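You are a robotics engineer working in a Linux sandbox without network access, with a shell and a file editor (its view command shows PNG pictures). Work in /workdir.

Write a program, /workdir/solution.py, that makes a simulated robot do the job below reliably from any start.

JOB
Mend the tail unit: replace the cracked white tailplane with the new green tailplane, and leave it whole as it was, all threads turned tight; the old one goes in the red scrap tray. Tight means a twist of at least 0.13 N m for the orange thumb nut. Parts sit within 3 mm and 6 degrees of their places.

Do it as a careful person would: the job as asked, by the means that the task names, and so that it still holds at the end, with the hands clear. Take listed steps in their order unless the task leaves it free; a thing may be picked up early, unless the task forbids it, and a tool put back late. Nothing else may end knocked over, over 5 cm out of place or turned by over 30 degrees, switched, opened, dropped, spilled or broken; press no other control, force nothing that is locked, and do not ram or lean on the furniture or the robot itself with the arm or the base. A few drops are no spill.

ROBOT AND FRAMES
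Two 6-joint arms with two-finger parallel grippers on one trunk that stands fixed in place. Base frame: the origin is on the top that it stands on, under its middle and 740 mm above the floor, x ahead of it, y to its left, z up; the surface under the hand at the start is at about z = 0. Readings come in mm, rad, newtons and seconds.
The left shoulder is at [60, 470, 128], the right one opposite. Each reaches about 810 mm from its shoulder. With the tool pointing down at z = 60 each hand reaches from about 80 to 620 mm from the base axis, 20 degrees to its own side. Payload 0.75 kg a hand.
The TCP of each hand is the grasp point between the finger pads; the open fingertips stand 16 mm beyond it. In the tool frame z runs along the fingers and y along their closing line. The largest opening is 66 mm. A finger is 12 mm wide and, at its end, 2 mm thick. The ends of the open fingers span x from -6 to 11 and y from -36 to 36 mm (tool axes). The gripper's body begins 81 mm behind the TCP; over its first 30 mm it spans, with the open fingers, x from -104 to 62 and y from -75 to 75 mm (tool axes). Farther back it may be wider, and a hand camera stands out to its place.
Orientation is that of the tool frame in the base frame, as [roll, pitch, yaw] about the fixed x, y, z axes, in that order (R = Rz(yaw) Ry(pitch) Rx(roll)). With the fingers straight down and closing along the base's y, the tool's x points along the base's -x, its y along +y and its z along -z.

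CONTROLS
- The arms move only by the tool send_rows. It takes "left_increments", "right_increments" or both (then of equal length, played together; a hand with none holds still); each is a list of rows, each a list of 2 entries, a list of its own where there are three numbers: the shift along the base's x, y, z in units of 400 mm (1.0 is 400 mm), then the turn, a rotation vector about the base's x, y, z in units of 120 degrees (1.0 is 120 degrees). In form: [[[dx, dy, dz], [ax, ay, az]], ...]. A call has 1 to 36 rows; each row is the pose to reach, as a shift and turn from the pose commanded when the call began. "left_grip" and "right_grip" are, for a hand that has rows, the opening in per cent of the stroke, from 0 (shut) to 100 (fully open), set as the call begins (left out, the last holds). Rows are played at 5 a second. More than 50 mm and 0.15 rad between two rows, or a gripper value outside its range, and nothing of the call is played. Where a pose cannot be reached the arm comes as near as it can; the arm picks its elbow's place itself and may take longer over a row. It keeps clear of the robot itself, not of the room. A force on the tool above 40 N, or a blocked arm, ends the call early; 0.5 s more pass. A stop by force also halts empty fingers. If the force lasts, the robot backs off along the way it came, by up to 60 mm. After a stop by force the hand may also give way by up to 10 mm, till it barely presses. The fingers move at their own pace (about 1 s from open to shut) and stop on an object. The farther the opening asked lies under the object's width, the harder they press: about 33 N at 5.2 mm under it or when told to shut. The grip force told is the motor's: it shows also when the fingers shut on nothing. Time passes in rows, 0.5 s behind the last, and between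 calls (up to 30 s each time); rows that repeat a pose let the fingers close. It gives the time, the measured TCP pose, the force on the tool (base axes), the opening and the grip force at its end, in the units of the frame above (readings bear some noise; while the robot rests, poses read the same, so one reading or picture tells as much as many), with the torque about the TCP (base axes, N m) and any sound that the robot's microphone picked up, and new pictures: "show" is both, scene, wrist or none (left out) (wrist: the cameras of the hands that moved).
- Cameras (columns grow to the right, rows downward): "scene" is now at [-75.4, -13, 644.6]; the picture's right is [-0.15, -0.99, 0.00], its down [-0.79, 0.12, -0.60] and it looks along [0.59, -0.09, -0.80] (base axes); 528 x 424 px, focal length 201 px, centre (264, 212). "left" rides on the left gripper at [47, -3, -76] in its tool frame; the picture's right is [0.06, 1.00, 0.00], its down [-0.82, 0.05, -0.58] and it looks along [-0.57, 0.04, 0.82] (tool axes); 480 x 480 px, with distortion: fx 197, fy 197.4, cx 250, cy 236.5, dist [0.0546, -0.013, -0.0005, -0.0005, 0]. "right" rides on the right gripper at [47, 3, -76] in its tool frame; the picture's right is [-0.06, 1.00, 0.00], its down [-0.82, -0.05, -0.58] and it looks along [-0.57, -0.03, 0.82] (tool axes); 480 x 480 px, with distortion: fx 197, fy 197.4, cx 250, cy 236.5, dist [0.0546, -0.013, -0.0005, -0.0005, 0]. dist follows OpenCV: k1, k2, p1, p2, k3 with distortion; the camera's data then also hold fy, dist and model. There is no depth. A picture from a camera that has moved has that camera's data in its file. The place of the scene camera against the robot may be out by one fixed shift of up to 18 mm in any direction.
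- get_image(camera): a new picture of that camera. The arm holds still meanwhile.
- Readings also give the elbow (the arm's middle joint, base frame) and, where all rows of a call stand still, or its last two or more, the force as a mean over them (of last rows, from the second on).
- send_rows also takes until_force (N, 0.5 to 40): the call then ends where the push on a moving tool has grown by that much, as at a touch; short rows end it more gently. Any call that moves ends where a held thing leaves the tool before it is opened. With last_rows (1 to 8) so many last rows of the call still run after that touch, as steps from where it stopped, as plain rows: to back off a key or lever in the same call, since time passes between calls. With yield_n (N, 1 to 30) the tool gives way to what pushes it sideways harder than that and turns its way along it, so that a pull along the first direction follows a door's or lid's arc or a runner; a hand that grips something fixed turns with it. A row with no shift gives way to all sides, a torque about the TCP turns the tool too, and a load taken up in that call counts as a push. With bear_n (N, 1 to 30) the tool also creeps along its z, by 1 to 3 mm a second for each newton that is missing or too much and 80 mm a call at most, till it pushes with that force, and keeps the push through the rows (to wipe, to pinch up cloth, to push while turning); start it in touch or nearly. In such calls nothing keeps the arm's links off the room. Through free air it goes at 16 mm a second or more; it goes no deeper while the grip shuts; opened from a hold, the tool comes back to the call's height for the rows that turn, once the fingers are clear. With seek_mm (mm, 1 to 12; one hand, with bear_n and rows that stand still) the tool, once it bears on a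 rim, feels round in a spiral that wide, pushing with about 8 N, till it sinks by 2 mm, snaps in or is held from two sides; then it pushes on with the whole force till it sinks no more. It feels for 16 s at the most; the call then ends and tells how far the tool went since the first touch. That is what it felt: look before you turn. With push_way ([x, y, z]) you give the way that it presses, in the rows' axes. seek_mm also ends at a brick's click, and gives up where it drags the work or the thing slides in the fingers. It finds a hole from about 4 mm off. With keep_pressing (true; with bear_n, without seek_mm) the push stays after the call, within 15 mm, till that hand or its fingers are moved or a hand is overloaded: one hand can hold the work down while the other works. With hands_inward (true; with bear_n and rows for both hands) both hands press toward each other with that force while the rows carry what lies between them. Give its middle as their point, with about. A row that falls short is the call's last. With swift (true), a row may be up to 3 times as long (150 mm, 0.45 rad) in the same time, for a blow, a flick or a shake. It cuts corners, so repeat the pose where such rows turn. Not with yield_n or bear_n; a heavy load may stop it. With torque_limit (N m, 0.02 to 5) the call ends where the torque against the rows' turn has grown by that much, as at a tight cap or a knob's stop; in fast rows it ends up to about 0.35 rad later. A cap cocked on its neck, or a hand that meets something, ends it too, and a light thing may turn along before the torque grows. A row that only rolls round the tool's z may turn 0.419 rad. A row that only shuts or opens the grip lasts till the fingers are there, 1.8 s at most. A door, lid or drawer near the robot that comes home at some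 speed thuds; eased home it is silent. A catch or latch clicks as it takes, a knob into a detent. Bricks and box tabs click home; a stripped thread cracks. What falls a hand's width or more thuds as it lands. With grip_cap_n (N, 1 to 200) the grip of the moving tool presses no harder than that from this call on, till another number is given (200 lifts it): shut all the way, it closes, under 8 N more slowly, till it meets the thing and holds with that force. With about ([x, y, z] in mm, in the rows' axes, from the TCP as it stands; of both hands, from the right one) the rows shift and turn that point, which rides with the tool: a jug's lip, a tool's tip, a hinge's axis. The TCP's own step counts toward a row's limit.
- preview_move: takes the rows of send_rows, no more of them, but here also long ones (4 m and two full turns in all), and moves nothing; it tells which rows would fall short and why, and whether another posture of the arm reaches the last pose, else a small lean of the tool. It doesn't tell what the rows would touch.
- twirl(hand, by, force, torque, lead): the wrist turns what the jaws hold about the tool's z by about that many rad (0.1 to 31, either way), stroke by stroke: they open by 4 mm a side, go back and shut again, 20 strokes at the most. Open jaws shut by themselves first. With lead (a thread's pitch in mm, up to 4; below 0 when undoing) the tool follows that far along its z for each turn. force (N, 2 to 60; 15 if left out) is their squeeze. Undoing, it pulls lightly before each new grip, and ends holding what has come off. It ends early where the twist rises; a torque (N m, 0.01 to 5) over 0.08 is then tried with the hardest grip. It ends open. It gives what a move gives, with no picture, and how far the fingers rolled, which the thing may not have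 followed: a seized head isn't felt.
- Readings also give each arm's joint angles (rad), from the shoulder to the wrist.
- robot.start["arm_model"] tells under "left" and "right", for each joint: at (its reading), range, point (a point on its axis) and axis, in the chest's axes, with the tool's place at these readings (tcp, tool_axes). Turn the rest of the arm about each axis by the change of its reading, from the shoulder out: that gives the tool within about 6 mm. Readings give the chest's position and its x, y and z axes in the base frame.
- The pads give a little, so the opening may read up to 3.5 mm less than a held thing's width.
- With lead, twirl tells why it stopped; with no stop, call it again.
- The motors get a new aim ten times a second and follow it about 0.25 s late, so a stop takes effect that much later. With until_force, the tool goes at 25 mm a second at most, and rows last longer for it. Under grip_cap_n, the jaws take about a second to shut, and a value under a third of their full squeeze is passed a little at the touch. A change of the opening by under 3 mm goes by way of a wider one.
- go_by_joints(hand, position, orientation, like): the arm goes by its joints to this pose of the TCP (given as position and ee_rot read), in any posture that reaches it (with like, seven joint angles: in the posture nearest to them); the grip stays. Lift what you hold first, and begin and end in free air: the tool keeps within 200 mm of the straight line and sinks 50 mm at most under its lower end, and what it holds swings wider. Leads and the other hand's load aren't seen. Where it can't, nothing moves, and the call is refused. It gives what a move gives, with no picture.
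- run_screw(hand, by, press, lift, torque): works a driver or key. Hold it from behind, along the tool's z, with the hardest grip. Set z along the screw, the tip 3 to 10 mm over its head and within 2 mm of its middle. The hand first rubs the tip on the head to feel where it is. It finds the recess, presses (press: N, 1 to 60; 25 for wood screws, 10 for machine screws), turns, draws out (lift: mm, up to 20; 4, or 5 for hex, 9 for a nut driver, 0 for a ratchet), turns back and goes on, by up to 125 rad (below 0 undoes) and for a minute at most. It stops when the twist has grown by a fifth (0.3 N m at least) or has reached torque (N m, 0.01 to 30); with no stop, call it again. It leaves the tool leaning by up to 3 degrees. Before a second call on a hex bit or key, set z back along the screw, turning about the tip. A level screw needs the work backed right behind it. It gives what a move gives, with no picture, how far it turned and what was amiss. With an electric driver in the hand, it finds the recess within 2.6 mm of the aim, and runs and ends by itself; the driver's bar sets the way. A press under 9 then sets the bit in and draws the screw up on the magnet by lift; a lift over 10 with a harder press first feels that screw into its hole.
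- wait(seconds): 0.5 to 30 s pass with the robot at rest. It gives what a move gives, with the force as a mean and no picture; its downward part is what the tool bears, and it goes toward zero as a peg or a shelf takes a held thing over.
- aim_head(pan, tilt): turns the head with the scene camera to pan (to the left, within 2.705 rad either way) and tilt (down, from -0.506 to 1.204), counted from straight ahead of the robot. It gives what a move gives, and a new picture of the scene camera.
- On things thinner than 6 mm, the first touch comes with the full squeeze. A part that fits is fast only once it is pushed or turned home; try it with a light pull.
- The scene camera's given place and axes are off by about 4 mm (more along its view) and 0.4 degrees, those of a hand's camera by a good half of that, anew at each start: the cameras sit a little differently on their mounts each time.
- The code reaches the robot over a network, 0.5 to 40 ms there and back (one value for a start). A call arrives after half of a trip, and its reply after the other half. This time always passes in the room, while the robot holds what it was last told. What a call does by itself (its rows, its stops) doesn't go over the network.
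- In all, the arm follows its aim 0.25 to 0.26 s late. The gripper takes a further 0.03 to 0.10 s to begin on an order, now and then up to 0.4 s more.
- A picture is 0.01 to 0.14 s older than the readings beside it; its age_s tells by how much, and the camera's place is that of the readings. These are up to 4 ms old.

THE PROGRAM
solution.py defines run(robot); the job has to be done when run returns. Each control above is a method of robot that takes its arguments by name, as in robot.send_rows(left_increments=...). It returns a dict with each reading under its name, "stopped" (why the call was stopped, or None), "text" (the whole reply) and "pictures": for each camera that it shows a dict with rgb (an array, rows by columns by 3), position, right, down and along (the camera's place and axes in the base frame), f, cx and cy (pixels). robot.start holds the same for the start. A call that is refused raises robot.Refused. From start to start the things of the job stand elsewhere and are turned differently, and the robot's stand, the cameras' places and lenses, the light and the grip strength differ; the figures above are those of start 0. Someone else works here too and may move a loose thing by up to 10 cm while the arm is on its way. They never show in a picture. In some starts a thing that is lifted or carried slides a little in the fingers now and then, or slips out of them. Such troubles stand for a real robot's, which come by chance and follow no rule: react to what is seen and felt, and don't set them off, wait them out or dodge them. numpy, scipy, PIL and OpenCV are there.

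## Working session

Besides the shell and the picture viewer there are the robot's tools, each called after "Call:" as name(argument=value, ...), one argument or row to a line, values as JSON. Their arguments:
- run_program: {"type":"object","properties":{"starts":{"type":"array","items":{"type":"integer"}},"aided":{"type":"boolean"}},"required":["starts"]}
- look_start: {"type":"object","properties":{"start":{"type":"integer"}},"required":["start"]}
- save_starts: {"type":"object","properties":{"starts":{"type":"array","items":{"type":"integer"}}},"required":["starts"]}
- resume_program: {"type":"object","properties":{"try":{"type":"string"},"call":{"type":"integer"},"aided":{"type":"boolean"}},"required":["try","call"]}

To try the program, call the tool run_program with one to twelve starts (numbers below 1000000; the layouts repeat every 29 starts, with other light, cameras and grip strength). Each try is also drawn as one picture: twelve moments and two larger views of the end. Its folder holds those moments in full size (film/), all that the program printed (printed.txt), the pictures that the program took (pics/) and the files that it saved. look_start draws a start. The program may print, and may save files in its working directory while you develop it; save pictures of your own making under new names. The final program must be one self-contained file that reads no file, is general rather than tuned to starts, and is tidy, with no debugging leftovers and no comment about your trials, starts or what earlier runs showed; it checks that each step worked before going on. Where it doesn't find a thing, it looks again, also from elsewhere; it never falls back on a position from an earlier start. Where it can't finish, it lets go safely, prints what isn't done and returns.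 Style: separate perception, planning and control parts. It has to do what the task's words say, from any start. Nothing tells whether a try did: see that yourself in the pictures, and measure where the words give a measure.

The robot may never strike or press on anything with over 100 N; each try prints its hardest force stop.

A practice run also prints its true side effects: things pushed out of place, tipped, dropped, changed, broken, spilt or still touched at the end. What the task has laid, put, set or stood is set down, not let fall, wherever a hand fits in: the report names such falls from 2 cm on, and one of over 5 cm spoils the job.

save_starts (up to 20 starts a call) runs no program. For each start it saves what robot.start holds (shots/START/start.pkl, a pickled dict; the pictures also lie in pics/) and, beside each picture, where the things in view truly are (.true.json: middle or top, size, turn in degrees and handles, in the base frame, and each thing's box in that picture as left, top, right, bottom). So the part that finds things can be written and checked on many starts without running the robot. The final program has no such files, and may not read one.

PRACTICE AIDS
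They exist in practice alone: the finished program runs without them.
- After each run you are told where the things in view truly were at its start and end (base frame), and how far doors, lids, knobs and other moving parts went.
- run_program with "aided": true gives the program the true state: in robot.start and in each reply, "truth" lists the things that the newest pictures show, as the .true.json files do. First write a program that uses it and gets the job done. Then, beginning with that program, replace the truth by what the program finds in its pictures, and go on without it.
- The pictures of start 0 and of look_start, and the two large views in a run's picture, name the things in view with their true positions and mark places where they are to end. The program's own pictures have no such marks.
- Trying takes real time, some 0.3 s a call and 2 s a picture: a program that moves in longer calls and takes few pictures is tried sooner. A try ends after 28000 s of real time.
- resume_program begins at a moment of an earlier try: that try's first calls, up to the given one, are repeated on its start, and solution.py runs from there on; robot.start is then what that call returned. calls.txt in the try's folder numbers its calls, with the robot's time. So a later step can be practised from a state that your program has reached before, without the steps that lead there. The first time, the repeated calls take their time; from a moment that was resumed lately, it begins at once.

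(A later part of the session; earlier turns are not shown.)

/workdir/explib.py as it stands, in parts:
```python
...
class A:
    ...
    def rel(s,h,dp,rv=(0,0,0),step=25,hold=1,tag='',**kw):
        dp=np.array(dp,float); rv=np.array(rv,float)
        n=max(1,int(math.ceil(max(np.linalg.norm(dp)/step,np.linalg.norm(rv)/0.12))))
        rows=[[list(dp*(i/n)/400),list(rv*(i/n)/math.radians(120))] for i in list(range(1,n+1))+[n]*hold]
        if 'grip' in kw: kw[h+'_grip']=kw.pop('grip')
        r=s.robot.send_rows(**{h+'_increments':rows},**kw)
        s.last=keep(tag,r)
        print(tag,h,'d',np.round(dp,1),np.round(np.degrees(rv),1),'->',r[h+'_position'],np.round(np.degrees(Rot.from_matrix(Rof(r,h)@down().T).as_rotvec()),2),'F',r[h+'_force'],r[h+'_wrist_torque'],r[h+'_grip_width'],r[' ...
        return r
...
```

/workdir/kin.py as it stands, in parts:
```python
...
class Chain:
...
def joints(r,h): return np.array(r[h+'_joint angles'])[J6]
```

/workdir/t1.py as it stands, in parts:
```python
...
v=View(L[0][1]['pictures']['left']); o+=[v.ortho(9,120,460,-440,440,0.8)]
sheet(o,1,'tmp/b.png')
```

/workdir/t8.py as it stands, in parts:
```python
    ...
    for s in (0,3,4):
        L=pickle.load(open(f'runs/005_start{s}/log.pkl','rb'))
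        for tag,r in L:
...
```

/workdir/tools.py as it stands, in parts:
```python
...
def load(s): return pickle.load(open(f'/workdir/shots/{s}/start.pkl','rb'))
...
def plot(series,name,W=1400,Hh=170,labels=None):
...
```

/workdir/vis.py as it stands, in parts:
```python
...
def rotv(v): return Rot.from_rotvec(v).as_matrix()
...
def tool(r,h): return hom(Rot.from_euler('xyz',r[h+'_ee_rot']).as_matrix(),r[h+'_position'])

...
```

```bash
cd /workdir; cat > t4.py <<'EOF'
from tools import *; from kin import *
import sys
np.set_printoptions(precision=2,suppress=True,linewidth=200)
ims=[]
for s in (0,3,4):
    L=pickle.load(open(f'runs/005_start{s}/log.pkl','rb'))
    st=L[0][1]; h='right'; ch=Chain(st,h)
    C=tool(st,h); C[:3,:3]=np.diag([-1.,1,-1]); Q=[];QC=[];TAU=[];tags=[]
    for tag,r in L[1:]:
        hh,dp,rv=r['cmd']
        if hh!=h: continue
        C=hom(rotv(rv)@C[:3,:3],C[:3,3]+dp)
        q=joints(r,h); qq=ch.ik(tool(r,h),q)
        J=ch.fk(qq)[1]
        TAU.append(J.T@np.r_[np.array(r[h+'_force'])/1000,r[h+'_wrist_torque']])
        Q.append(qq); QC.append(ch.ik(C,q)); tags.append(tag)
    Q=np.array(Q);QC=np.array(QC);TAU=np.array(TAU)
    k=tags.index('fr')+1
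    E=QC-Q
    for j in range(6):
        A=np.column_stack([E[k:,j],np.ones(len(E)-k)]); co=np.linalg.lstsq(A,TAU[k:,j],rcond=None)[0]
        print(s,j,'kp %.1f  zero at %.1f mrad  resid %.3f Nm = %.1f mrad; tau range'%(-co[0],-1000*co[1]/co[0],(A@co-TAU[k:,j]).std(),1000*(A@co-TAU[k:,j]).std()/-co[0]),np.percentile(TAU[k:,j],[5,95]),'E',1000*np.percentile(E[k:,j],[5,95]))
    if s==0:
        plot([[1000*E[:,j],-TAU[:,j]*1000/kp] for j,kp in enumerate([43*3,265/2,227/3,78,37,10])],'tmp/b.png')
EOF
python3 t4.py
```

```text
0 0 kp 15.0  zero at 0.2 mrad  resid 0.238 Nm = 15.9 mrad; tau range [-0.38  0.41] E [-6.85  2.13]
0 1 kp -11.8  zero at -26.6 mrad  resid 0.660 Nm = -55.8 mrad; tau range [-0.89  1.2 ] E [-35.25   8.58]
0 2 kp 134.4  zero at 1.7 mrad  resid 0.850 Nm = 6.3 mrad; tau range [-2.01  2.05] E [-13.74  13.14]
0 3 kp 3.2  zero at 5.8 mrad  resid 0.101 Nm = 31.8 mrad; tau range [-0.16  0.16] E [0.94 9.81]
0 4 kp -121.7  zero at -10.2 mrad  resid 0.721 Nm = -5.9 mrad; tau range [-1.5   1.35] E [-17.68   0.31]
0 5 kp 1.7  zero at -2.9 mrad  resid 0.022 Nm = 12.9 mrad; tau range [-0.05  0.04] E [-8.6   2.72]
3 0 kp 25.9  zero at -2.9 mrad  resid 0.225 Nm = 8.7 mrad; tau range [-0.46  0.32] E [-5.84  2.74]
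3 1 kp -20.7  zero at -16.7 mrad  resid 0.740 Nm = -35.8 mrad; tau range [-1.06  1.3 ] E [-34.82  11.04]
3 2 kp 127.6  zero at -8.7 mrad  resid 1.008 Nm = 7.9 mrad; tau range [-2.29  2.36] E [-28.27   6.75]
3 3 kp 0.0  zero at -799.0 mrad  resid 0.101 Nm = 8598.1 mrad; tau range [-0.18  0.14] E [-2.45  4.57]
3 4 kp -126.7  zero at -1.9 mrad  resid 0.913 Nm = -7.2 mrad; tau range [-1.67  1.56] E [-10.63  10.48]
3 5 kp 1.8  zero at 0.8 mrad  resid 0.021 Nm = 12.0 mrad; tau range [-0.03  0.03] E [-4.46  5.78]
4 0 kp 34.1  zero at -1.9 mrad  resid 0.249 Nm = 7.3 mrad; tau range [-0.51  0.38] E [-5.06  1.55]
4 1 kp -10.4  zero at -24.1 mrad  resid 0.678 Nm = -65.1 mrad; tau range [-0.95  1.18] E [-33.35  15.08]
4 2 kp 142.5  zero at 2.9 mrad  resid 0.956 Nm = 6.7 mrad; tau range [-2.12  2.2 ] E [-12.9   14.44]
4 3 kp 10.7  zero at 2.0 mrad  resid 0.112 Nm = 10.4 mrad; tau range [-0.21  0.16] E [-1.08  6.71]
4 4 kp -111.5  zero at -14.8 mrad  resid 0.906 Nm = -8.1 mrad; tau range [-1.58  1.49] E [-22.07  -4.1 ]
4 5 kp 1.8  zero at -0.4 mrad  resid 0.021 Nm = 11.7 mrad; tau range [-0.03  0.04] E [-4.44  5.06]
```

View /workdir/tmp/b.png

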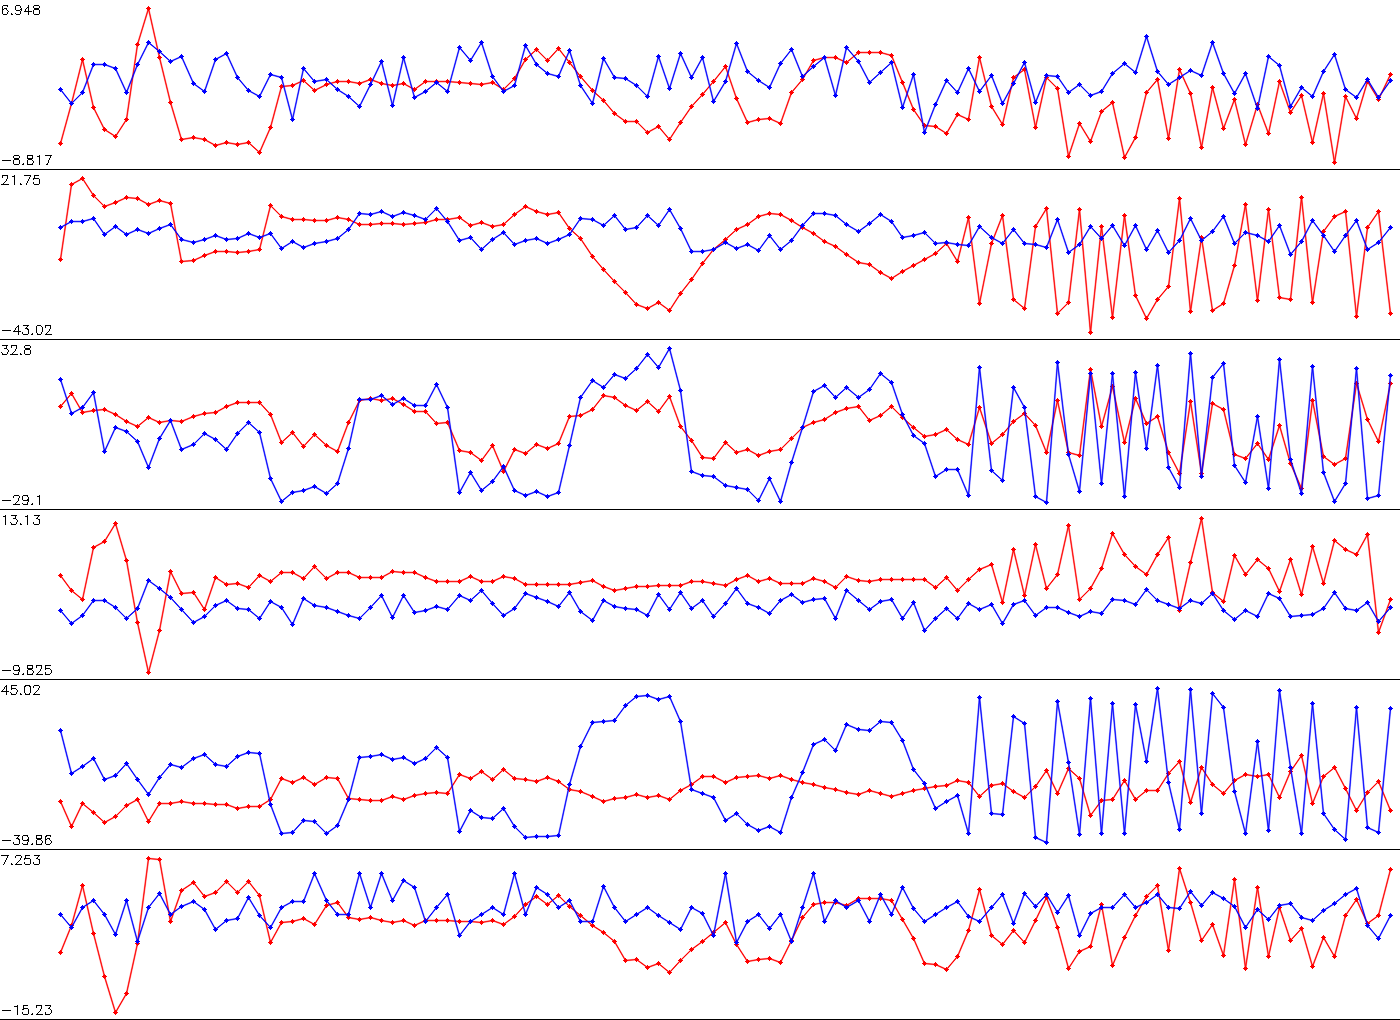

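```bash
cd /workdir; python3 - <<'EOF'
s=open('t4.py').read()
s=s.replace("J=ch.fk(qq)[1]\n","F,J=ch.fk(qq); J[:3]+=np.cross(J[3:].T,-200*F[:3,2]).T\n").replace("[43*3,265/2,227/3,78,37,10]","[80,80,80,20,20,5]")
open('t4.py','w').write(s)
EOF
python3 t4.py
```

```text
0 0 kp 15.5  zero at 0.0 mrad  resid 0.240 Nm = 15.4 mrad; tau range [-0.38  0.41] E [-6.85  2.13]
0 1 kp 47.0  zero at -6.7 mrad  resid 0.309 Nm = 6.6 mrad; tau range [-0.91  1.44] E [-35.25   8.58]
0 2 kp 37.8  zero at 3.2 mrad  resid 0.299 Nm = 7.9 mrad; tau range [-0.59  0.77] E [-13.74  13.14]
0 3 kp 5.4  zero at 2.7 mrad  resid 0.027 Nm = 4.9 mrad; tau range [-0.05  0.05] E [0.94 9.81]
0 4 kp 17.3  zero at -10.0 mrad  resid 0.073 Nm = 4.2 mrad; tau range [-0.16  0.15] E [-17.68   0.31]
0 5 kp 1.7  zero at -2.9 mrad  resid 0.021 Nm = 12.9 mrad; tau range [-0.05  0.04] E [-8.6   2.72]
3 0 kp 26.5  zero at -2.9 mrad  resid 0.226 Nm = 8.5 mrad; tau range [-0.46  0.32] E [-5.84  2.74]
3 1 kp 45.9  zero at -6.4 mrad  resid 0.305 Nm = 6.6 mrad; tau range [-0.88  1.41] E [-34.82  11.04]
3 2 kp 40.6  zero at -7.8 mrad  resid 0.309 Nm = 7.6 mrad; tau range [-0.68  0.81] E [-28.27   6.75]
3 3 kp 3.7  zero at 4.1 mrad  resid 0.026 Nm = 7.1 mrad; tau range [-0.04  0.05] E [-2.45  4.57]
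3 4 kp 14.1  zero at -1.4 mrad  resid 0.082 Nm = 5.8 mrad; tau range [-0.16  0.15] E [-10.63  10.48]
3 5 kp 1.8  zero at 0.7 mrad  resid 0.021 Nm = 11.9 mrad; tau range [-0.03  0.03] E [-4.46  5.78]
4 0 kp 35.1  zero at -2.0 mrad  resid 0.250 Nm = 7.1 mrad; tau range [-0.5   0.39] E [-5.06  1.55]
4 1 kp 49.0  zero at -3.5 mrad  resid 0.349 Nm = 7.1 mrad; tau range [-1.09  1.53] E [-33.35  15.08]
4 2 kp 43.7  zero at 4.0 mrad  resid 0.280 Nm = 6.4 mrad; tau range [-0.63  0.74] E [-12.9   14.44]
4 3 kp 8.5  zero at 2.8 mrad  resid 0.023 Nm = 2.7 mrad; tau range [-0.04  0.05] E [-1.08  6.71]
4 4 kp 14.5  zero at -14.2 mrad  resid 0.077 Nm = 5.3 mrad; tau range [-0.14  0.14] E [-22.07  -4.1 ]
4 5 kp 1.8  zero at -0.5 mrad  resid 0.021 Nm = 11.6 mrad; tau range [-0.03  0.04] E [-4.44  5.06]
```

View /workdir/tmp/b.png

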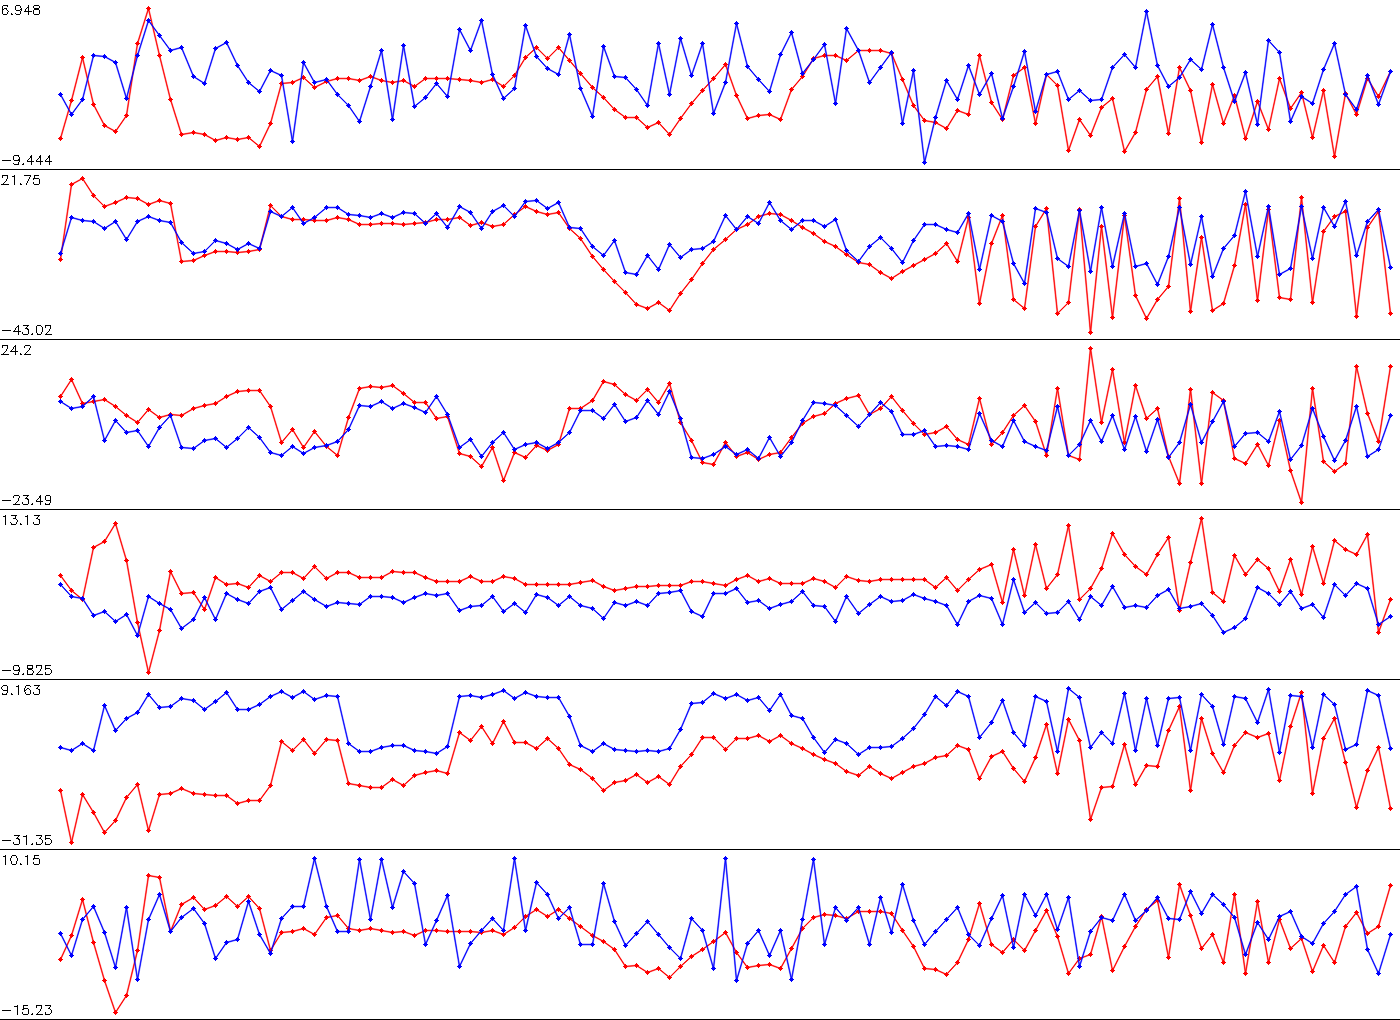

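```bash
cd /workdir; mkdir -p src; cat > src/a_geom.py <<'EOF'
import math

import cv2
import numpy as np
from scipy import ndimage as ndi
from scipy.optimize import least_squares
from scipy.spatial import cKDTree
from scipy.spatial.transform import Rotation

# ----------------------------------------------------------------------------
# Geometry helpers (millimetres and radians; poses are 4 x 4 matrices)
# ----------------------------------------------------------------------------


def turn(vector):
    return Rotation.from_rotvec(vector).as_matrix()


def turn_of(matrix):
    return Rotation.from_matrix(matrix).as_rotvec()


def pose(rotation=None, position=(0, 0, 0)):
    result = np.eye(4)
    if rotation is not None:
        result[:3, :3] = rotation
    result[:3, 3] = position
    return result


def flat(position, yaw=0.0):
    return pose(turn([0, 0, yaw]), position)


def downward(position, yaw=0.0, pitch=0.0):
    """A tool pose with the fingers down; at yaw 0 they close along y."""
    return pose(turn([0, 0, yaw]) @ turn([0, pitch, 0]) @ np.diag([-1.0, 1.0, -1.0]), position)


def inverse(frame):
    return pose(frame[:3, :3].T, -frame[:3, :3].T @ frame[:3, 3])


def carry(frame, points):
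    return np.asarray(points, float) @ frame[:3, :3].T + frame[:3, 3]


def offset(goal, start):
    """The shift and the turn vector that lead from start to goal."""
    return np.r_[goal[:3, 3] - start[:3, 3], turn_of(goal[:3, :3] @ start[:3, :3].T)]


def displaced(frame, step):
    return pose(turn(step[3:]) @ frame[:3, :3], frame[:3, 3] + step[:3])


def shifted(frame, shift):
    return pose(frame[:3, :3], frame[:3, 3] + shift)


def raised(frame, height):
    return shifted(frame, [0, 0, height])


def yaw_of(frame):
    return math.atan2(-frame[0, 1], frame[1, 1])


def wrapped(angle):
    return (angle + math.pi) % (2 * math.pi) - math.pi


def length(vector):
    return float(np.linalg.norm(vector))


def unit(vectors):
    return vectors / np.maximum(np.linalg.norm(vectors, axis=-1, keepdims=True), 1e-9)


def orthonormal(matrix):
    left, _, right = np.linalg.svd(matrix)
    return left @ right

EOF
cat > src/b_view.py <<'EOF'

# ----------------------------------------------------------------------------
# Perception: cameras
# ----------------------------------------------------------------------------

BOARD_TOP = 9.0
BOARD_HALF = np.array([140.0, 400.0])
GRID = 50.0
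CAMERA_MOUNT = {
    "right": pose(turn(np.radians([-26.90, -28.55, 90.21])), [47.0, 2.6, -76.3]),
    "left": pose(turn(np.radians([-28.10, -26.45, 83.63])), [47.0, -2.6, -76.3]),
}
# Straight edges of a finger in the tool frame; y counts from the pad's face.
FINGER_EDGES = np.array([[[-1.6, 0.14, 16.0], [-23.4, 6.2, -45.0]],
                         [[9.0, 0.35, 15.8], [-1.0, 0.21, 15.5]],
                         [[17.52, 20.74, -30.0], [8.01, 2.36, 15.5]]])


def sample(image, points):
    """Bilinear look-up at pixel positions of any leading shape."""
    points = np.asarray(points, float)
    where = [points[..., 1].ravel(), points[..., 0].ravel()]
    layers = [image] if image.ndim == 2 else np.moveaxis(image, 2, 0)
    values = np.stack([ndi.map_coordinates(layer, where, order=1, mode="nearest") for layer in layers], -1)
    return values.reshape(points.shape[:-1] + image.shape[2:])


class View:
    """One picture with its lens, and the camera's pose in the frame in use."""

    def __init__(self, picture):
        self.image = np.asarray(picture["rgb"], np.float32)
        self.focal = np.array([picture["f"], picture.get("fy", picture["f"])], float)
        self.centre = np.array([picture["cx"], picture["cy"]], float) - 0.5
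        self.dist = np.array(picture.get("dist", np.zeros(5)), float)
        axes = np.column_stack([picture["right"], picture["down"], picture["along"]])
        self.pose = pose(orthonormal(axes), picture["position"])

    def rays(self, pixels):
        """Directions in the camera's own axes."""
        lens = np.array([[self.focal[0], 0, self.centre[0]], [0, self.focal[1], self.centre[1]], [0, 0, 1]])
        pixels = np.asarray(pixels, float).reshape(-1, 1, 2)
        plain = cv2.undistortPointsIter(pixels, lens, self.dist, None, None, (3, 20, 1e-6)).reshape(-1, 2)
        return np.column_stack([plain, np.ones(len(plain))])

    def project(self, points, camera=None):
        local = carry(inverse(self.pose if camera is None else camera), points)
        depth = np.maximum(local[..., 2], 1e-3)
        x, y = local[..., 0] / depth, local[..., 1] / depth
        k1, k2, p1, p2, k3 = self.dist
        r2 = np.minimum(x * x + y * y, 4.0)
        gain = 1 + r2 * (k1 + r2 * (k2 + r2 * k3))
        bent = np.stack([x * gain + 2 * p1 * x * y + p2 * (r2 + 2 * x * x),
                         y * gain + p1 * (r2 + 2 * y * y) + 2 * p2 * x * y], -1)
        return bent * self.focal + self.centre

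    def on_plane(self, pixels, height):
        """Where the pixels' rays meet the level plane at this height."""
        ways = self.rays(pixels) @ self.pose[:3, :3].T
        eye = self.pose[:3, 3]
        return eye + ways * ((height - eye[2]) / np.minimum(ways[:, 2], -1e-3))[:, None]

    def shows(self, pixels, margin=3):
        size = np.array(self.image.shape[1::-1])
        return ((pixels >= margin) & (pixels < size - margin)).all(-1)

    def outline(self, points, ways, camera=None):
        """Pixels of edge points, and the picture's normals to their directions."""
        pixels = self.project(points, camera)
        along = unit(self.project(points + 0.1 * ways, camera) - pixels)
        return pixels, np.stack([-along[..., 1], along[..., 0]], -1)


def find_steps(layer, pixels, normals, reach):
    """Along each normal: the place where the layer rises most steeply, and that slope."""
    steps = np.arange(-reach, reach + 0.01, 0.5)
    line = pixels[:, None] + steps[None, :, None] * normals[:, None]
    beside = (normals[:, ::-1] * [-1, 1])[:, None]
    profile = sum(sample(layer, line + k * beside) for k in (-0.7, 0, 0.7)) / 3
    slope = 2 * ndi.gaussian_filter1d(profile, 1.5, axis=1, order=1, mode="nearest")
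    peak = np.clip(slope.argmax(1), 1, len(steps) - 2)
    before, top, after = (slope[np.arange(len(pixels)), peak + k] for k in (-1, 0, 1))
    fraction = np.clip(0.5 * (before - after) / np.minimum(before - 2 * top + after, -1e-6), -1, 1)
    inside = (peak > 1) & (peak < len(steps) - 2)
    return pixels + (steps[peak] + 0.5 * fraction)[:, None] * normals, top * inside


def finger_outline(opening):
    points, ways = [], []
    for side in (-1, 1):
        for edge, shares in zip(FINGER_EDGES, (np.linspace(0.05, 0.8, 20), np.linspace(0.2, 0.8, 6),
                                               np.linspace(0.2, 0.95, 16))):
            first, last = (edge + [0, opening / 2, 0]) * [1, side, 1]
            points += [first + share * (last - first) for share in shares]
            ways += [side * unit(last - first)] * len(shares)
    return np.array(points), np.array(ways)


def measure_mount(view, side, opening):
    """The hand camera's pose in the tool frame, from the open fingers' outline; None if unclear."""
    nominal = CAMERA_MOUNT[side]
    light = 16 * np.sqrt(view.image.max(2) + 1)
    soft = ndi.gaussian_filter(light, 1.5)
    points, ways = finger_outline(opening)
    across, deep = np.arange(-7.5, 7.6, 1.5), np.arange(-12, 12.1, 1.5)
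    trials = np.stack(np.meshgrid(across, across, deep), -1).reshape(-1, 3) @ nominal[:3, :3].T
    pixels, normals = view.outline(points - trials[:, None], ways, nominal)
    inner = sample(soft, pixels - 3 * normals)
    score = np.clip(sample(soft, pixels + 3 * normals) - inner, -10, 40) - np.maximum(inner - 140, 0)
    step = np.r_[trials[score.sum(1).argmax()], 0, 0, 0]
    for reach in (7, 4, 3):
        pixels, normals = view.outline(points, ways, displaced(nominal, step))
        found, slope = find_steps(light, pixels, normals, reach)
        clear = (slope > 5) & view.shows(pixels, 8)

        def misfit(trial):
            pixels, normals = view.outline(points, ways, displaced(nominal, trial))
            return np.r_[((found - pixels) * normals).sum(1) * clear, 200 * trial[3:]]

        fit = least_squares(misfit, step, loss="cauchy", f_scale=reach / 8, x_scale="jac", max_nfev=15)
        step = fit.x
    agreeing = clear & (np.abs(fit.fun[:len(points)]) < 0.6)
    return displaced(nominal, step) if agreeing.mean() > 0.65 else None


def grid_ridges(view):
    """Points on the thin light lines of the board, with their normals in the picture."""
    grey = view.image @ np.float32([0.3, 0.6, 0.1])
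    gx, gy, xx, xy, yy = (ndi.gaussian_filter(grey, 1.1, order=order)
                          for order in ((0, 1), (1, 0), (0, 2), (1, 1), (2, 0)))
    spread = np.hypot(xx - yy, 2 * xy)
    sharp, blunt = (spread - xx - yy) / 2, (spread + xx + yy) / 2
    weight = np.maximum(sharp, 0)
    angle = 0.5 * np.arctan2(ndi.gaussian_filter(-2 * xy * weight, 1.5),
                             ndi.gaussian_filter((yy - xx) * weight, 1.5))
    nx, ny = np.cos(angle), np.sin(angle)
    bend = -(xx * nx * nx + 2 * xy * nx * ny + yy * ny * ny)
    crest = (gx * nx + gy * ny) / np.maximum(bend, 1e-6)
    ridge = ((bend > np.maximum(0.8, 0.016 * ndi.gaussian_filter(grey, 3))) & (np.abs(blunt) < 0.5 * sharp)
             & (np.abs(crest) * np.maximum(np.abs(nx), np.abs(ny)) <= 0.55))
    rows, columns = np.nonzero(ridge)
    normals = np.column_stack([nx[ridge], ny[ridge]])
    points = np.column_stack([columns, rows]) + crest[ridge][:, None] * normals
    soft = cv2.GaussianBlur(view.image, (0, 0), 1.0)
    one, middle, other = (sample(soft, points + k * normals) for k in (-3.5, 0, 3.5))
    ground = (one + other) / 2
    keep = (view.shows(points, 4) & (np.abs(one - other).max(1) < 0.12 * ground.mean(1) + 3)
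            & (ground[:, 2] > 0.8 * ground[:, 0]) & (ground[:, 2] > 0.7 * ground[:, 1])
            & (ground.mean(1) > 18) & ((middle - np.maximum(one, other))[:, 1] > 1.5))
    points, normals = points[keep], normals[keep]
    if len(points) < 20:
        return points[:0], normals[:0]
    pairs = cKDTree(points).query_pairs(14.0, output_type="ndarray")
    own, mate = np.r_[pairs[:, 0], pairs[:, 1]], np.r_[pairs[:, 1], pairs[:, 0]]
    dx, dy = (points[mate] - points[own]).T
    for width in (1.6, 0.9):
        in_line = ((np.abs(dx * normals[own, 0] + dy * normals[own, 1]) < width)
                   & (np.abs((normals[own] * normals[mate]).sum(1)) > 0.9))
        count = np.bincount(own[in_line], minlength=len(points)) + 1
        mx, my, sxx, sxy, syy = (np.bincount(own[in_line], values[in_line], len(points)) / count
                                 for values in (dx, dy, dx * dx, dx * dy, dy * dy))
        sxx, sxy, syy = sxx - mx * mx, sxy - mx * my, syy - my * my
        angle = 0.5 * np.arctan2(2 * sxy, sxx - syy)
        normals = np.column_stack([-np.sin(angle), np.cos(angle)])
    keep = (count >= 7) & (sxx + syy > 8)
    return points[keep], normals[keep]


class GridFit:
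    """Finds the camera's pose over the board from its grid; the expected pose settles the cell."""

    def __init__(self, view):
        self.expected = view.pose
        self.focal = view.focal.mean()
        points, normals = grid_ridges(view)
        if len(points):
            near = (np.abs(view.on_plane(points, BOARD_TOP)[:, :2]) < BOARD_HALF + 90).all(1)
            points, normals = points[near], normals[near]
        self.count = len(points)
        if self.count:
            self.rays = view.rays(points)
            self.ahead = view.rays(points + normals[:, ::-1] * [-1, 1])

    def families(self, rotation):
        """For each point the board axis (0 or 1) along which its line runs."""
        here, ahead = self.rays @ rotation.T, self.ahead @ rotation.T
        way = np.abs(ahead[:, :2] / ahead[:, 2:] - here[:, :2] / here[:, 2:])
        return (way[:, 1] > way[:, 0]).astype(int)

    def rotation_from_directions(self):
        rotation = self.expected[:3, :3]
        planes = unit(np.cross(self.rays, self.ahead))
        for scale in (0.15, 0.1, 0.06, 0.04, 0.03, 0.02, 0.02):
            ways, normals = np.eye(3)[self.families(rotation)], planes @ rotation.T
            error, slope = (normals * ways).sum(1), np.cross(normals, ways)
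            weighted = slope.T / (1 + (error / scale) ** 2) ** 2
            rotation = turn(-np.linalg.solve(weighted @ slope + 0.01 * np.eye(3), weighted @ error)) @ rotation
        return rotation

    def position_from_spacing(self, rotation):
        across = 1 - self.families(rotation)
        ways = self.rays @ rotation.T
        slopes = ways[:, :2] / -ways[:, 2:]
        heights = self.expected[2, 3] - BOARD_TOP + np.arange(-24, 24.1)
        waves = np.exp(2j * np.pi * np.outer(heights, slopes[np.arange(self.count), across]) / GRID)
        waves /= 1 + (slopes ** 2).sum(1)
        sums = np.stack([waves[:, across == axis].sum(1) for axis in (0, 1)], 1)
        best = np.abs(sums).sum(1).argmax()
        return np.r_[-np.angle(sums[best]) * GRID / (2 * np.pi), heights[best] + BOARD_TOP]

    def refine(self, rotation, eye):
        """Returns the pose, the share of the points that agree, and the position's spread."""
        family = self.families(rotation)
        ways, index = np.eye(3)[family], (np.arange(self.count), 1 - family)
        for scale in (4, 3, 2, 1.2, 0.8, 0.5, 0.5, 0.5):
            eye[:2] -= GRID * np.round((eye[:2] - self.expected[:2, 3]) / GRID)
            rays = self.rays @ rotation.T
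            line = eye + rays * ((BOARD_TOP - eye[2]) / np.minimum(rays[:, 2], -1e-3))[:, None]
            line[index] = GRID * np.round(line[index] / GRID)
            planes = np.cross(line - eye, ways)
            gain = self.focal / np.linalg.norm((planes @ rotation)[:, :2], axis=1)
            error = (planes * rays).sum(1) * gain
            slope = np.column_stack([np.cross(rays, ways), np.cross(rays, planes)]) * gain[:, None]
            usable = (np.abs(line[:, :2]) < BOARD_HALF).all(1) & (np.abs(line[index]) < BOARD_HALF[1] - 1.5 * GRID)
            weighted = slope.T * usable / (1 + (error / scale) ** 2) ** 2
            normal = weighted @ slope + np.diag([1e-4] * 3 + [1.0] * 3)
            step = -np.linalg.solve(normal, weighted @ error)
            eye, rotation = eye + step[:3], turn(step[3:]) @ rotation
        share = (usable & (np.abs(error) < 0.7)).sum() / max(usable.sum(), 0.5 * self.count)
        return pose(rotation, eye), share, 0.5 * math.sqrt(np.trace(np.linalg.inv(normal)[:3, :3]))

    def solve(self):
        """The camera's pose, or None where the grid is not seen well enough."""
        if self.count < 120:
            return None
        aimed = self.rotation_from_directions()
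        nudges = [np.zeros(3)] + [sign * 0.05 * axis for axis in np.eye(3)[:2] for sign in (1, -1)]
        for rotation in [self.expected[:3, :3]] + [turn(nudge) @ aimed for nudge in nudges]:
            found, share, spread = self.refine(rotation, self.position_from_spacing(rotation))
            step = offset(found, self.expected)
            if share > 0.85 and spread < 1.5 and abs(step[2]) < 25 and length(step[3:]) < 0.25:
                self.share, self.spread = share, spread
                return found
        return None

EOF
cat > src/e_arm.py <<'EOF'

# ----------------------------------------------------------------------------
# Control: one arm
# ----------------------------------------------------------------------------

MOVING_JOINTS = [0, 1, 3, 4, 5, 6]
JOINT_PLAY = np.array([3.5, 21.0, 12.5, 3.0, 7.0, 4.0]) / 1000
STROKE = 66.0


class Chain:
    """The arm's kinematics in the base frame."""

    def __init__(self, start, side):
        model = start["arm_model"][side]
        chest = pose(orthonormal(np.array(start["chest axes"]).T), start["chest position"])
        self.home = np.array(model["at"])[MOVING_JOINTS]
        self.limits = np.array(model["range"])[MOVING_JOINTS]
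        self.axes = unit(np.array(model["axis"])[MOVING_JOINTS]) @ chest[:3, :3].T
        self.points = carry(chest, np.array(model["point"])[MOVING_JOINTS])
        self.tool = chest @ pose(orthonormal(np.array(model["tool_axes"]).T), model["tcp"])

    def forward(self, angles):
        """The tool's pose and its Jacobian."""
        frame, axes, points = np.eye(4), [], []
        for axis, point, rotation in zip(self.axes, self.points, turn(self.axes * (angles - self.home)[:, None])):
            axes.append(frame[:3, :3] @ axis)
            points.append(carry(frame, point))
            frame = frame @ pose(rotation, point - rotation @ point)
        frame, axes = frame @ self.tool, np.array(axes)
        return frame, np.vstack([np.cross(axes, frame[:3, 3] - np.array(points)).T, axes.T])

    def solve(self, goal, angles):
        angles = np.array(angles, float)
        for _ in range(25):
            frame, jacobian = self.forward(angles)
            step = np.linalg.lstsq(jacobian, offset(goal, frame), rcond=None)[0]
            angles += step / max(1.0, np.abs(step).max() / 0.4)
            if np.abs(step).max() < 1e-4:
                break
        return angles


class Arm:
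    """Moves one hand in the board's frame.

    The joints stick, so each is commanded ahead of its goal by its play; `lead` is how far
    the command now lies ahead of each joint. `error` is what the hand's camera last showed
    to lie between the true pose and the one that is read.
    """

    def __init__(self, robot, side):
        self.robot, self.side = robot, side
        self.chain = Chain(robot.start, side)
        self.mount = CAMERA_MOUNT[side]
        self.board = np.eye(4)
        self.error = np.zeros(6)
        self.lead = np.zeros(6)
        self.take(robot.start)

    def take(self, reply):
        """Notes the readings of a reply."""
        self.reply = reply
        self.reading = pose(Rotation.from_euler("xyz", reply[self.side + "_ee_rot"]).as_matrix(),
                            reply[self.side + "_position"])
        self.angles = self.chain.solve(self.reading, np.array(reply[self.side + "_joint angles"])[MOVING_JOINTS])
        self.opening = reply[self.side + "_grip_width"]
        self.force = np.array(reply[self.side + "_force"])

    @property
    def pose(self):
        return displaced(inverse(self.board) @ self.reading, self.error)

    def angles_at(self, goal, near=None):
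        return self.chain.solve(self.board @ displaced(goal, -self.error), self.angles if near is None else near)

    def play(self, commands, free=True, opening=None, **options):
        """Sends joint commands as rows. In free air a joint never lags by more than its play."""
        commanded = self.angles + self.lead
        origin = self.chain.forward(commanded)[0]
        steps = [offset(self.chain.forward(command)[0], origin) for command in commands]
        options[self.side + "_increments"] = [[(step[:3] / 400).tolist(), (step[3:] / math.radians(120)).tolist()]
                                              for step in steps]
        if opening is not None:
            options[self.side + "_grip"] = float(np.clip(100 * opening / STROKE, 0, 100))
        before = self.angles
        self.take(self.robot.send_rows(**options))
        self.lead = commands[-1] - self.angles
        if free:
            moved = self.angles - before
            pushed = (np.abs(moved) > 0.004) & (moved * self.lead > 0)
            self.lead = np.where(pushed, np.sign(moved) * JOINT_PLAY, np.clip(self.lead, -JOINT_PLAY, JOINT_PLAY))
        return self.reply

    def path(self, goal, stride):
        """Joint commands that take the tool along the straight line to the goal."""
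        start = self.pose
        whole = offset(goal, start)
        count = max(1, math.ceil(max(length(whole[:3]) / stride, length(whole[3:]) / 0.09)))
        angles, lead, commands = self.angles, self.lead, []
        for number in range(1, count + 1):
            following = self.angles_at(displaced(start, whole * number / count), angles)
            change = following - angles
            lead = np.where(np.abs(change) > 0.0012 / count, np.sign(change) * JOINT_PLAY, 0.6 * lead)
            commands.append(following + lead)
            angles = following
        return commands

    def move(self, goal, stride=20.0, rest=2, **options):
        commands = self.path(goal, stride)
        while len(commands) > 30:
            self.play(commands[:30])
            commands = self.path(goal, stride)
        return self.play(commands + commands[-1:] * rest, **options)

    def miss(self, goal):
        return offset(goal, self.pose)

    def settle(self, goal, within=0.5, height=1.5, tries=5):
        """Repeats small moves until the tool stands at the goal."""
        for _ in range(tries):
            miss = self.miss(goal)
            if length(miss[:2]) < within and abs(miss[2]) < height and length(miss[3:]) < 0.015:
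                return True
            self.move(goal)
        return False

    def grip(self, opening, rows=6, **options):
        return self.play([self.angles + self.lead] * rows, free=False, opening=opening, **options)

    def look(self):
        """A picture from where the hand rests. The grid in it renews the hand's true pose."""
        self.play([self.angles + self.lead], free=False, show="wrist")
        view = View(self.reply["pictures"][self.side])
        view.pose = self.pose @ self.mount
        found = GridFit(view).solve()
        view.located = found is not None
        if view.located:
            view.pose = found
            self.error = offset(found @ inverse(self.mount), inverse(self.board) @ self.reading)
        return view

EOF
cat > src/dbg.py <<'EOF'

import pickle, traceback, time
np.set_printoptions(precision=2, suppress=True, linewidth=200)
LOG = []; NOTES = []
def note(*a):
    NOTES.append('[%d] ' % len(LOG) + ' '.join(str(x) for x in a))
class Spy:
    def __init__(self, robot):
        self._r = robot; self.start = robot.start; self.Refused = robot.Refused
        LOG.append(('start', {}, robot.start))
    def __getattr__(self, name):
        f = getattr(self._r, name)
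        def g(**kw):
            r = f(**kw)
            if name != 'preview_move': LOG.append((name, kw, r))
            return r
        return g
def dump():
    pickle.dump(LOG, open('log.pkl', 'wb')); open('notes.txt', 'w').write('\n'.join(NOTES) + '\n')
def truth(r, name):
    return [t for t in (r.get('truth') or []) if name in t['name']]
def show(arm, tag, goal=None):
    p = arm.pose
    m = arm.miss(goal) if goal is not None else np.zeros(6)
    note(tag, arm.side[0], 'at', p[:3, 3], 'tilt', np.degrees(p[:2, 2]), 'yaw %.1f' % math.degrees(yaw_of(p)), 'miss', m[:3], np.degrees(m[3:]), 'F', arm.force, 'Mz', arm.reply[arm.side + '_wrist_torque'][2], 'w', arm.opening, arm.reply['stopped'], 't', arm.reply['clock'])
def extra(r):
    return ' | '.join(l for l in r['text'].split('\n') if not any(l.startswith(k) for k in ('left_', 'right_', 'chest', 'head', 'clock', 'truth')))
def run(robot):
    try:
        experiment(Spy(robot))
    except Exception:
        note(traceback.format_exc()); print(traceback.format_exc()[-600:])
    finally:
        dump()
EOF
cat > exp1.py <<'EOF'
def setup(robot):
    arms = {s: Arm(robot, s) for s in ('left', 'right')}
    b = truth(robot.start, 'board')[0]['centre']
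    for s, a in arms.items():
        a.board = flat([b[0], b[1], 0])
        m = measure_mount(View(robot.start['pictures'][s]), s, a.opening)
        note('mount', s, None if m is None else offset(m, CAMERA_MOUNT[s])[:3])
        if m is not None: a.mount = m
    return arms['left'], arms['right']
def experiment(robot):
    L, R = setup(robot)
    L.move(downward([0, 290, 230])); R.take(L.reply)
    for z, w in ((170, 66), (130, 66), (104, 32)):
        g = downward([-20, -26, z])
        R.move(g, opening=w); show(R, 'mv', g)
        v = R.look(); show(R, 'look %s' % v.located, g)
        for i in range(3):
            R.move(g); show(R, ' it', g)
        v = R.look(); show(R, 'look %s' % v.located, g)
    R.grip(0, grip_cap_n=15); show(R, 'grip', g); R.look(); show(R, 'look', g)
    for i in range(8):
        r = robot.twirl(hand='right', by=-6.28, force=20, lead=-1.0); R.take(r); show(R, 'twirl', g); note(extra(r))
        R.look(); show(R, 'look', g); note([t['centre'] for t in truth(R.reply, 'nut')])
        if 'holding' in r['text'] or 'come off' in r['text']: break
    R.move(raised(R.pose, 30)); R.look(); show(R, 'look', g); note([t['centre'] for t in truth(R.reply, 'nut')])
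EOF
cat > mk.sh <<'EOF'
#!/bin/bash
cd /workdir; cat src/[a-z]_*.py src/dbg.py "$@" > solution.py; python3 -m py_compile solution.py; cat src/[a-z]_*.py > core.py
EOF
chmod +x mk.sh; ./mk.sh exp1.py
cat > t9.py <<'EOF'
from core import *; from tools import *; import time
np.set_printoptions(precision=2,suppress=True,linewidth=200)
def board(s):
    t=json.load(open(f'shots/{s}/pics/000_scene.true.json'))['things']
    b=[x for x in t if 'board' in x['name']][0]['centre']; return flat([b[0],b[1],0])
if __name__=='__main__':
  M=[];t0=time.time()
  for s in range(40):
    r=load(s)
    for c in ('left','right'):
        v=View(r['pictures'][c]); m=measure_mount(v,c,r[c+'_grip_width'])
        v.pose=inverse(board(s))@v.pose; g=GridFit(v); T=g.solve()
        if m is None or T is None or length(offset(T,v.pose)[:3])>16: print(s,c,m is None,T is None)
        if m is not None: M.append(offset(m,CAMERA_MOUNT[c]))
        if s in(0,3,4): print(s,c,M[-1][:3],np.degrees(M[-1][3:]))
  M=np.array(M); print(M.mean(0),M.std(0),np.abs(M).max(0),(time.time()-t0)/80)
EOF
python3 t9.py
```

```text
0 left [0.73 0.17 0.45] [-0.03  0.07 -0.1 ]
0 right [ 0.52  2.77 -1.54] [-0.01 -0.11  0.1 ]
3 left [ 3.84 -2.03 -7.05] [ 0.09  0.02 -0.01]
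3 right [-1.39  0.69 -0.39] [ 0.03 -0.    0.21]
4 left [-1.32  0.1   2.31] [-0.12  0.35  0.01]
4 right [-1.28  1.88  3.8 ] [0.06 0.05 0.23]
[-0.43  0.14  0.16  0.    0.    0.  ] [2.06 1.41 2.59 0.   0.   0.  ] [5.33 3.34 7.05 0.01 0.01 0.01] 0.10181323885917663
```

Call:
run_program(
  starts=[0],
  aided=true,
)

```text
start 0: the program ran to its end; ended at 170 s after 39 calls; force stops 0; side effects: none; picture: runs/006_start0/film.png
truly, at the start (base frame, mm): new green tailplane middle [345.0, 250.0, 33.0], turned -90.0 degrees; orange thumb nut middle [270.0, 26.0, 93.0], turned -90.0 degrees; orange thumb nut middle [270.0, -26.0, 93.0], turned -90.0 degrees; cracked white tailplane middle [270.0, 0.0, 82.0], turned -90.0 degrees; tail scrap top [365.0, -235.0, 13.0], turned -90.0 degrees; red scrap tray middle [365.0, -235.0, 24.0], turned -90.0 degrees; tail boom middle [276.0, 0.0, 78.0], turned -90.0 degrees; tail repair board middle [290.0, 0.0, 15.0], turned -90.0 degrees; tail leaflet middle [551.0, -12.0, 133.0], turned -88.0 degrees
truly, at the end (base frame, mm): new green tailplane middle [345.0, 250.0, 33.0], turned -90.0 degrees; orange thumb nut middle [271.0, 25.0, 93.0], turned -90.0 degrees; orange thumb nut middle [270.0, -27.0, 95.0], turned -117.0 degrees; cracked white tailplane middle [270.0, -1.0, 82.0], turned -90.0 degrees; tail scrap top [365.0, -235.0, 13.0], turned -90.0 degrees; tail boom middle [277.0, -1.0, 78.0], turned -90.0 degrees; tail repair board middle [290.0, 0.0, 15.0], turned -90.0 degrees; red scrap tray middle [365.0, -235.0, 24.0], turned -90.0 degrees; tail leaflet middle [551.0, -12.0, 133.0], turned -88.0 degrees
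```

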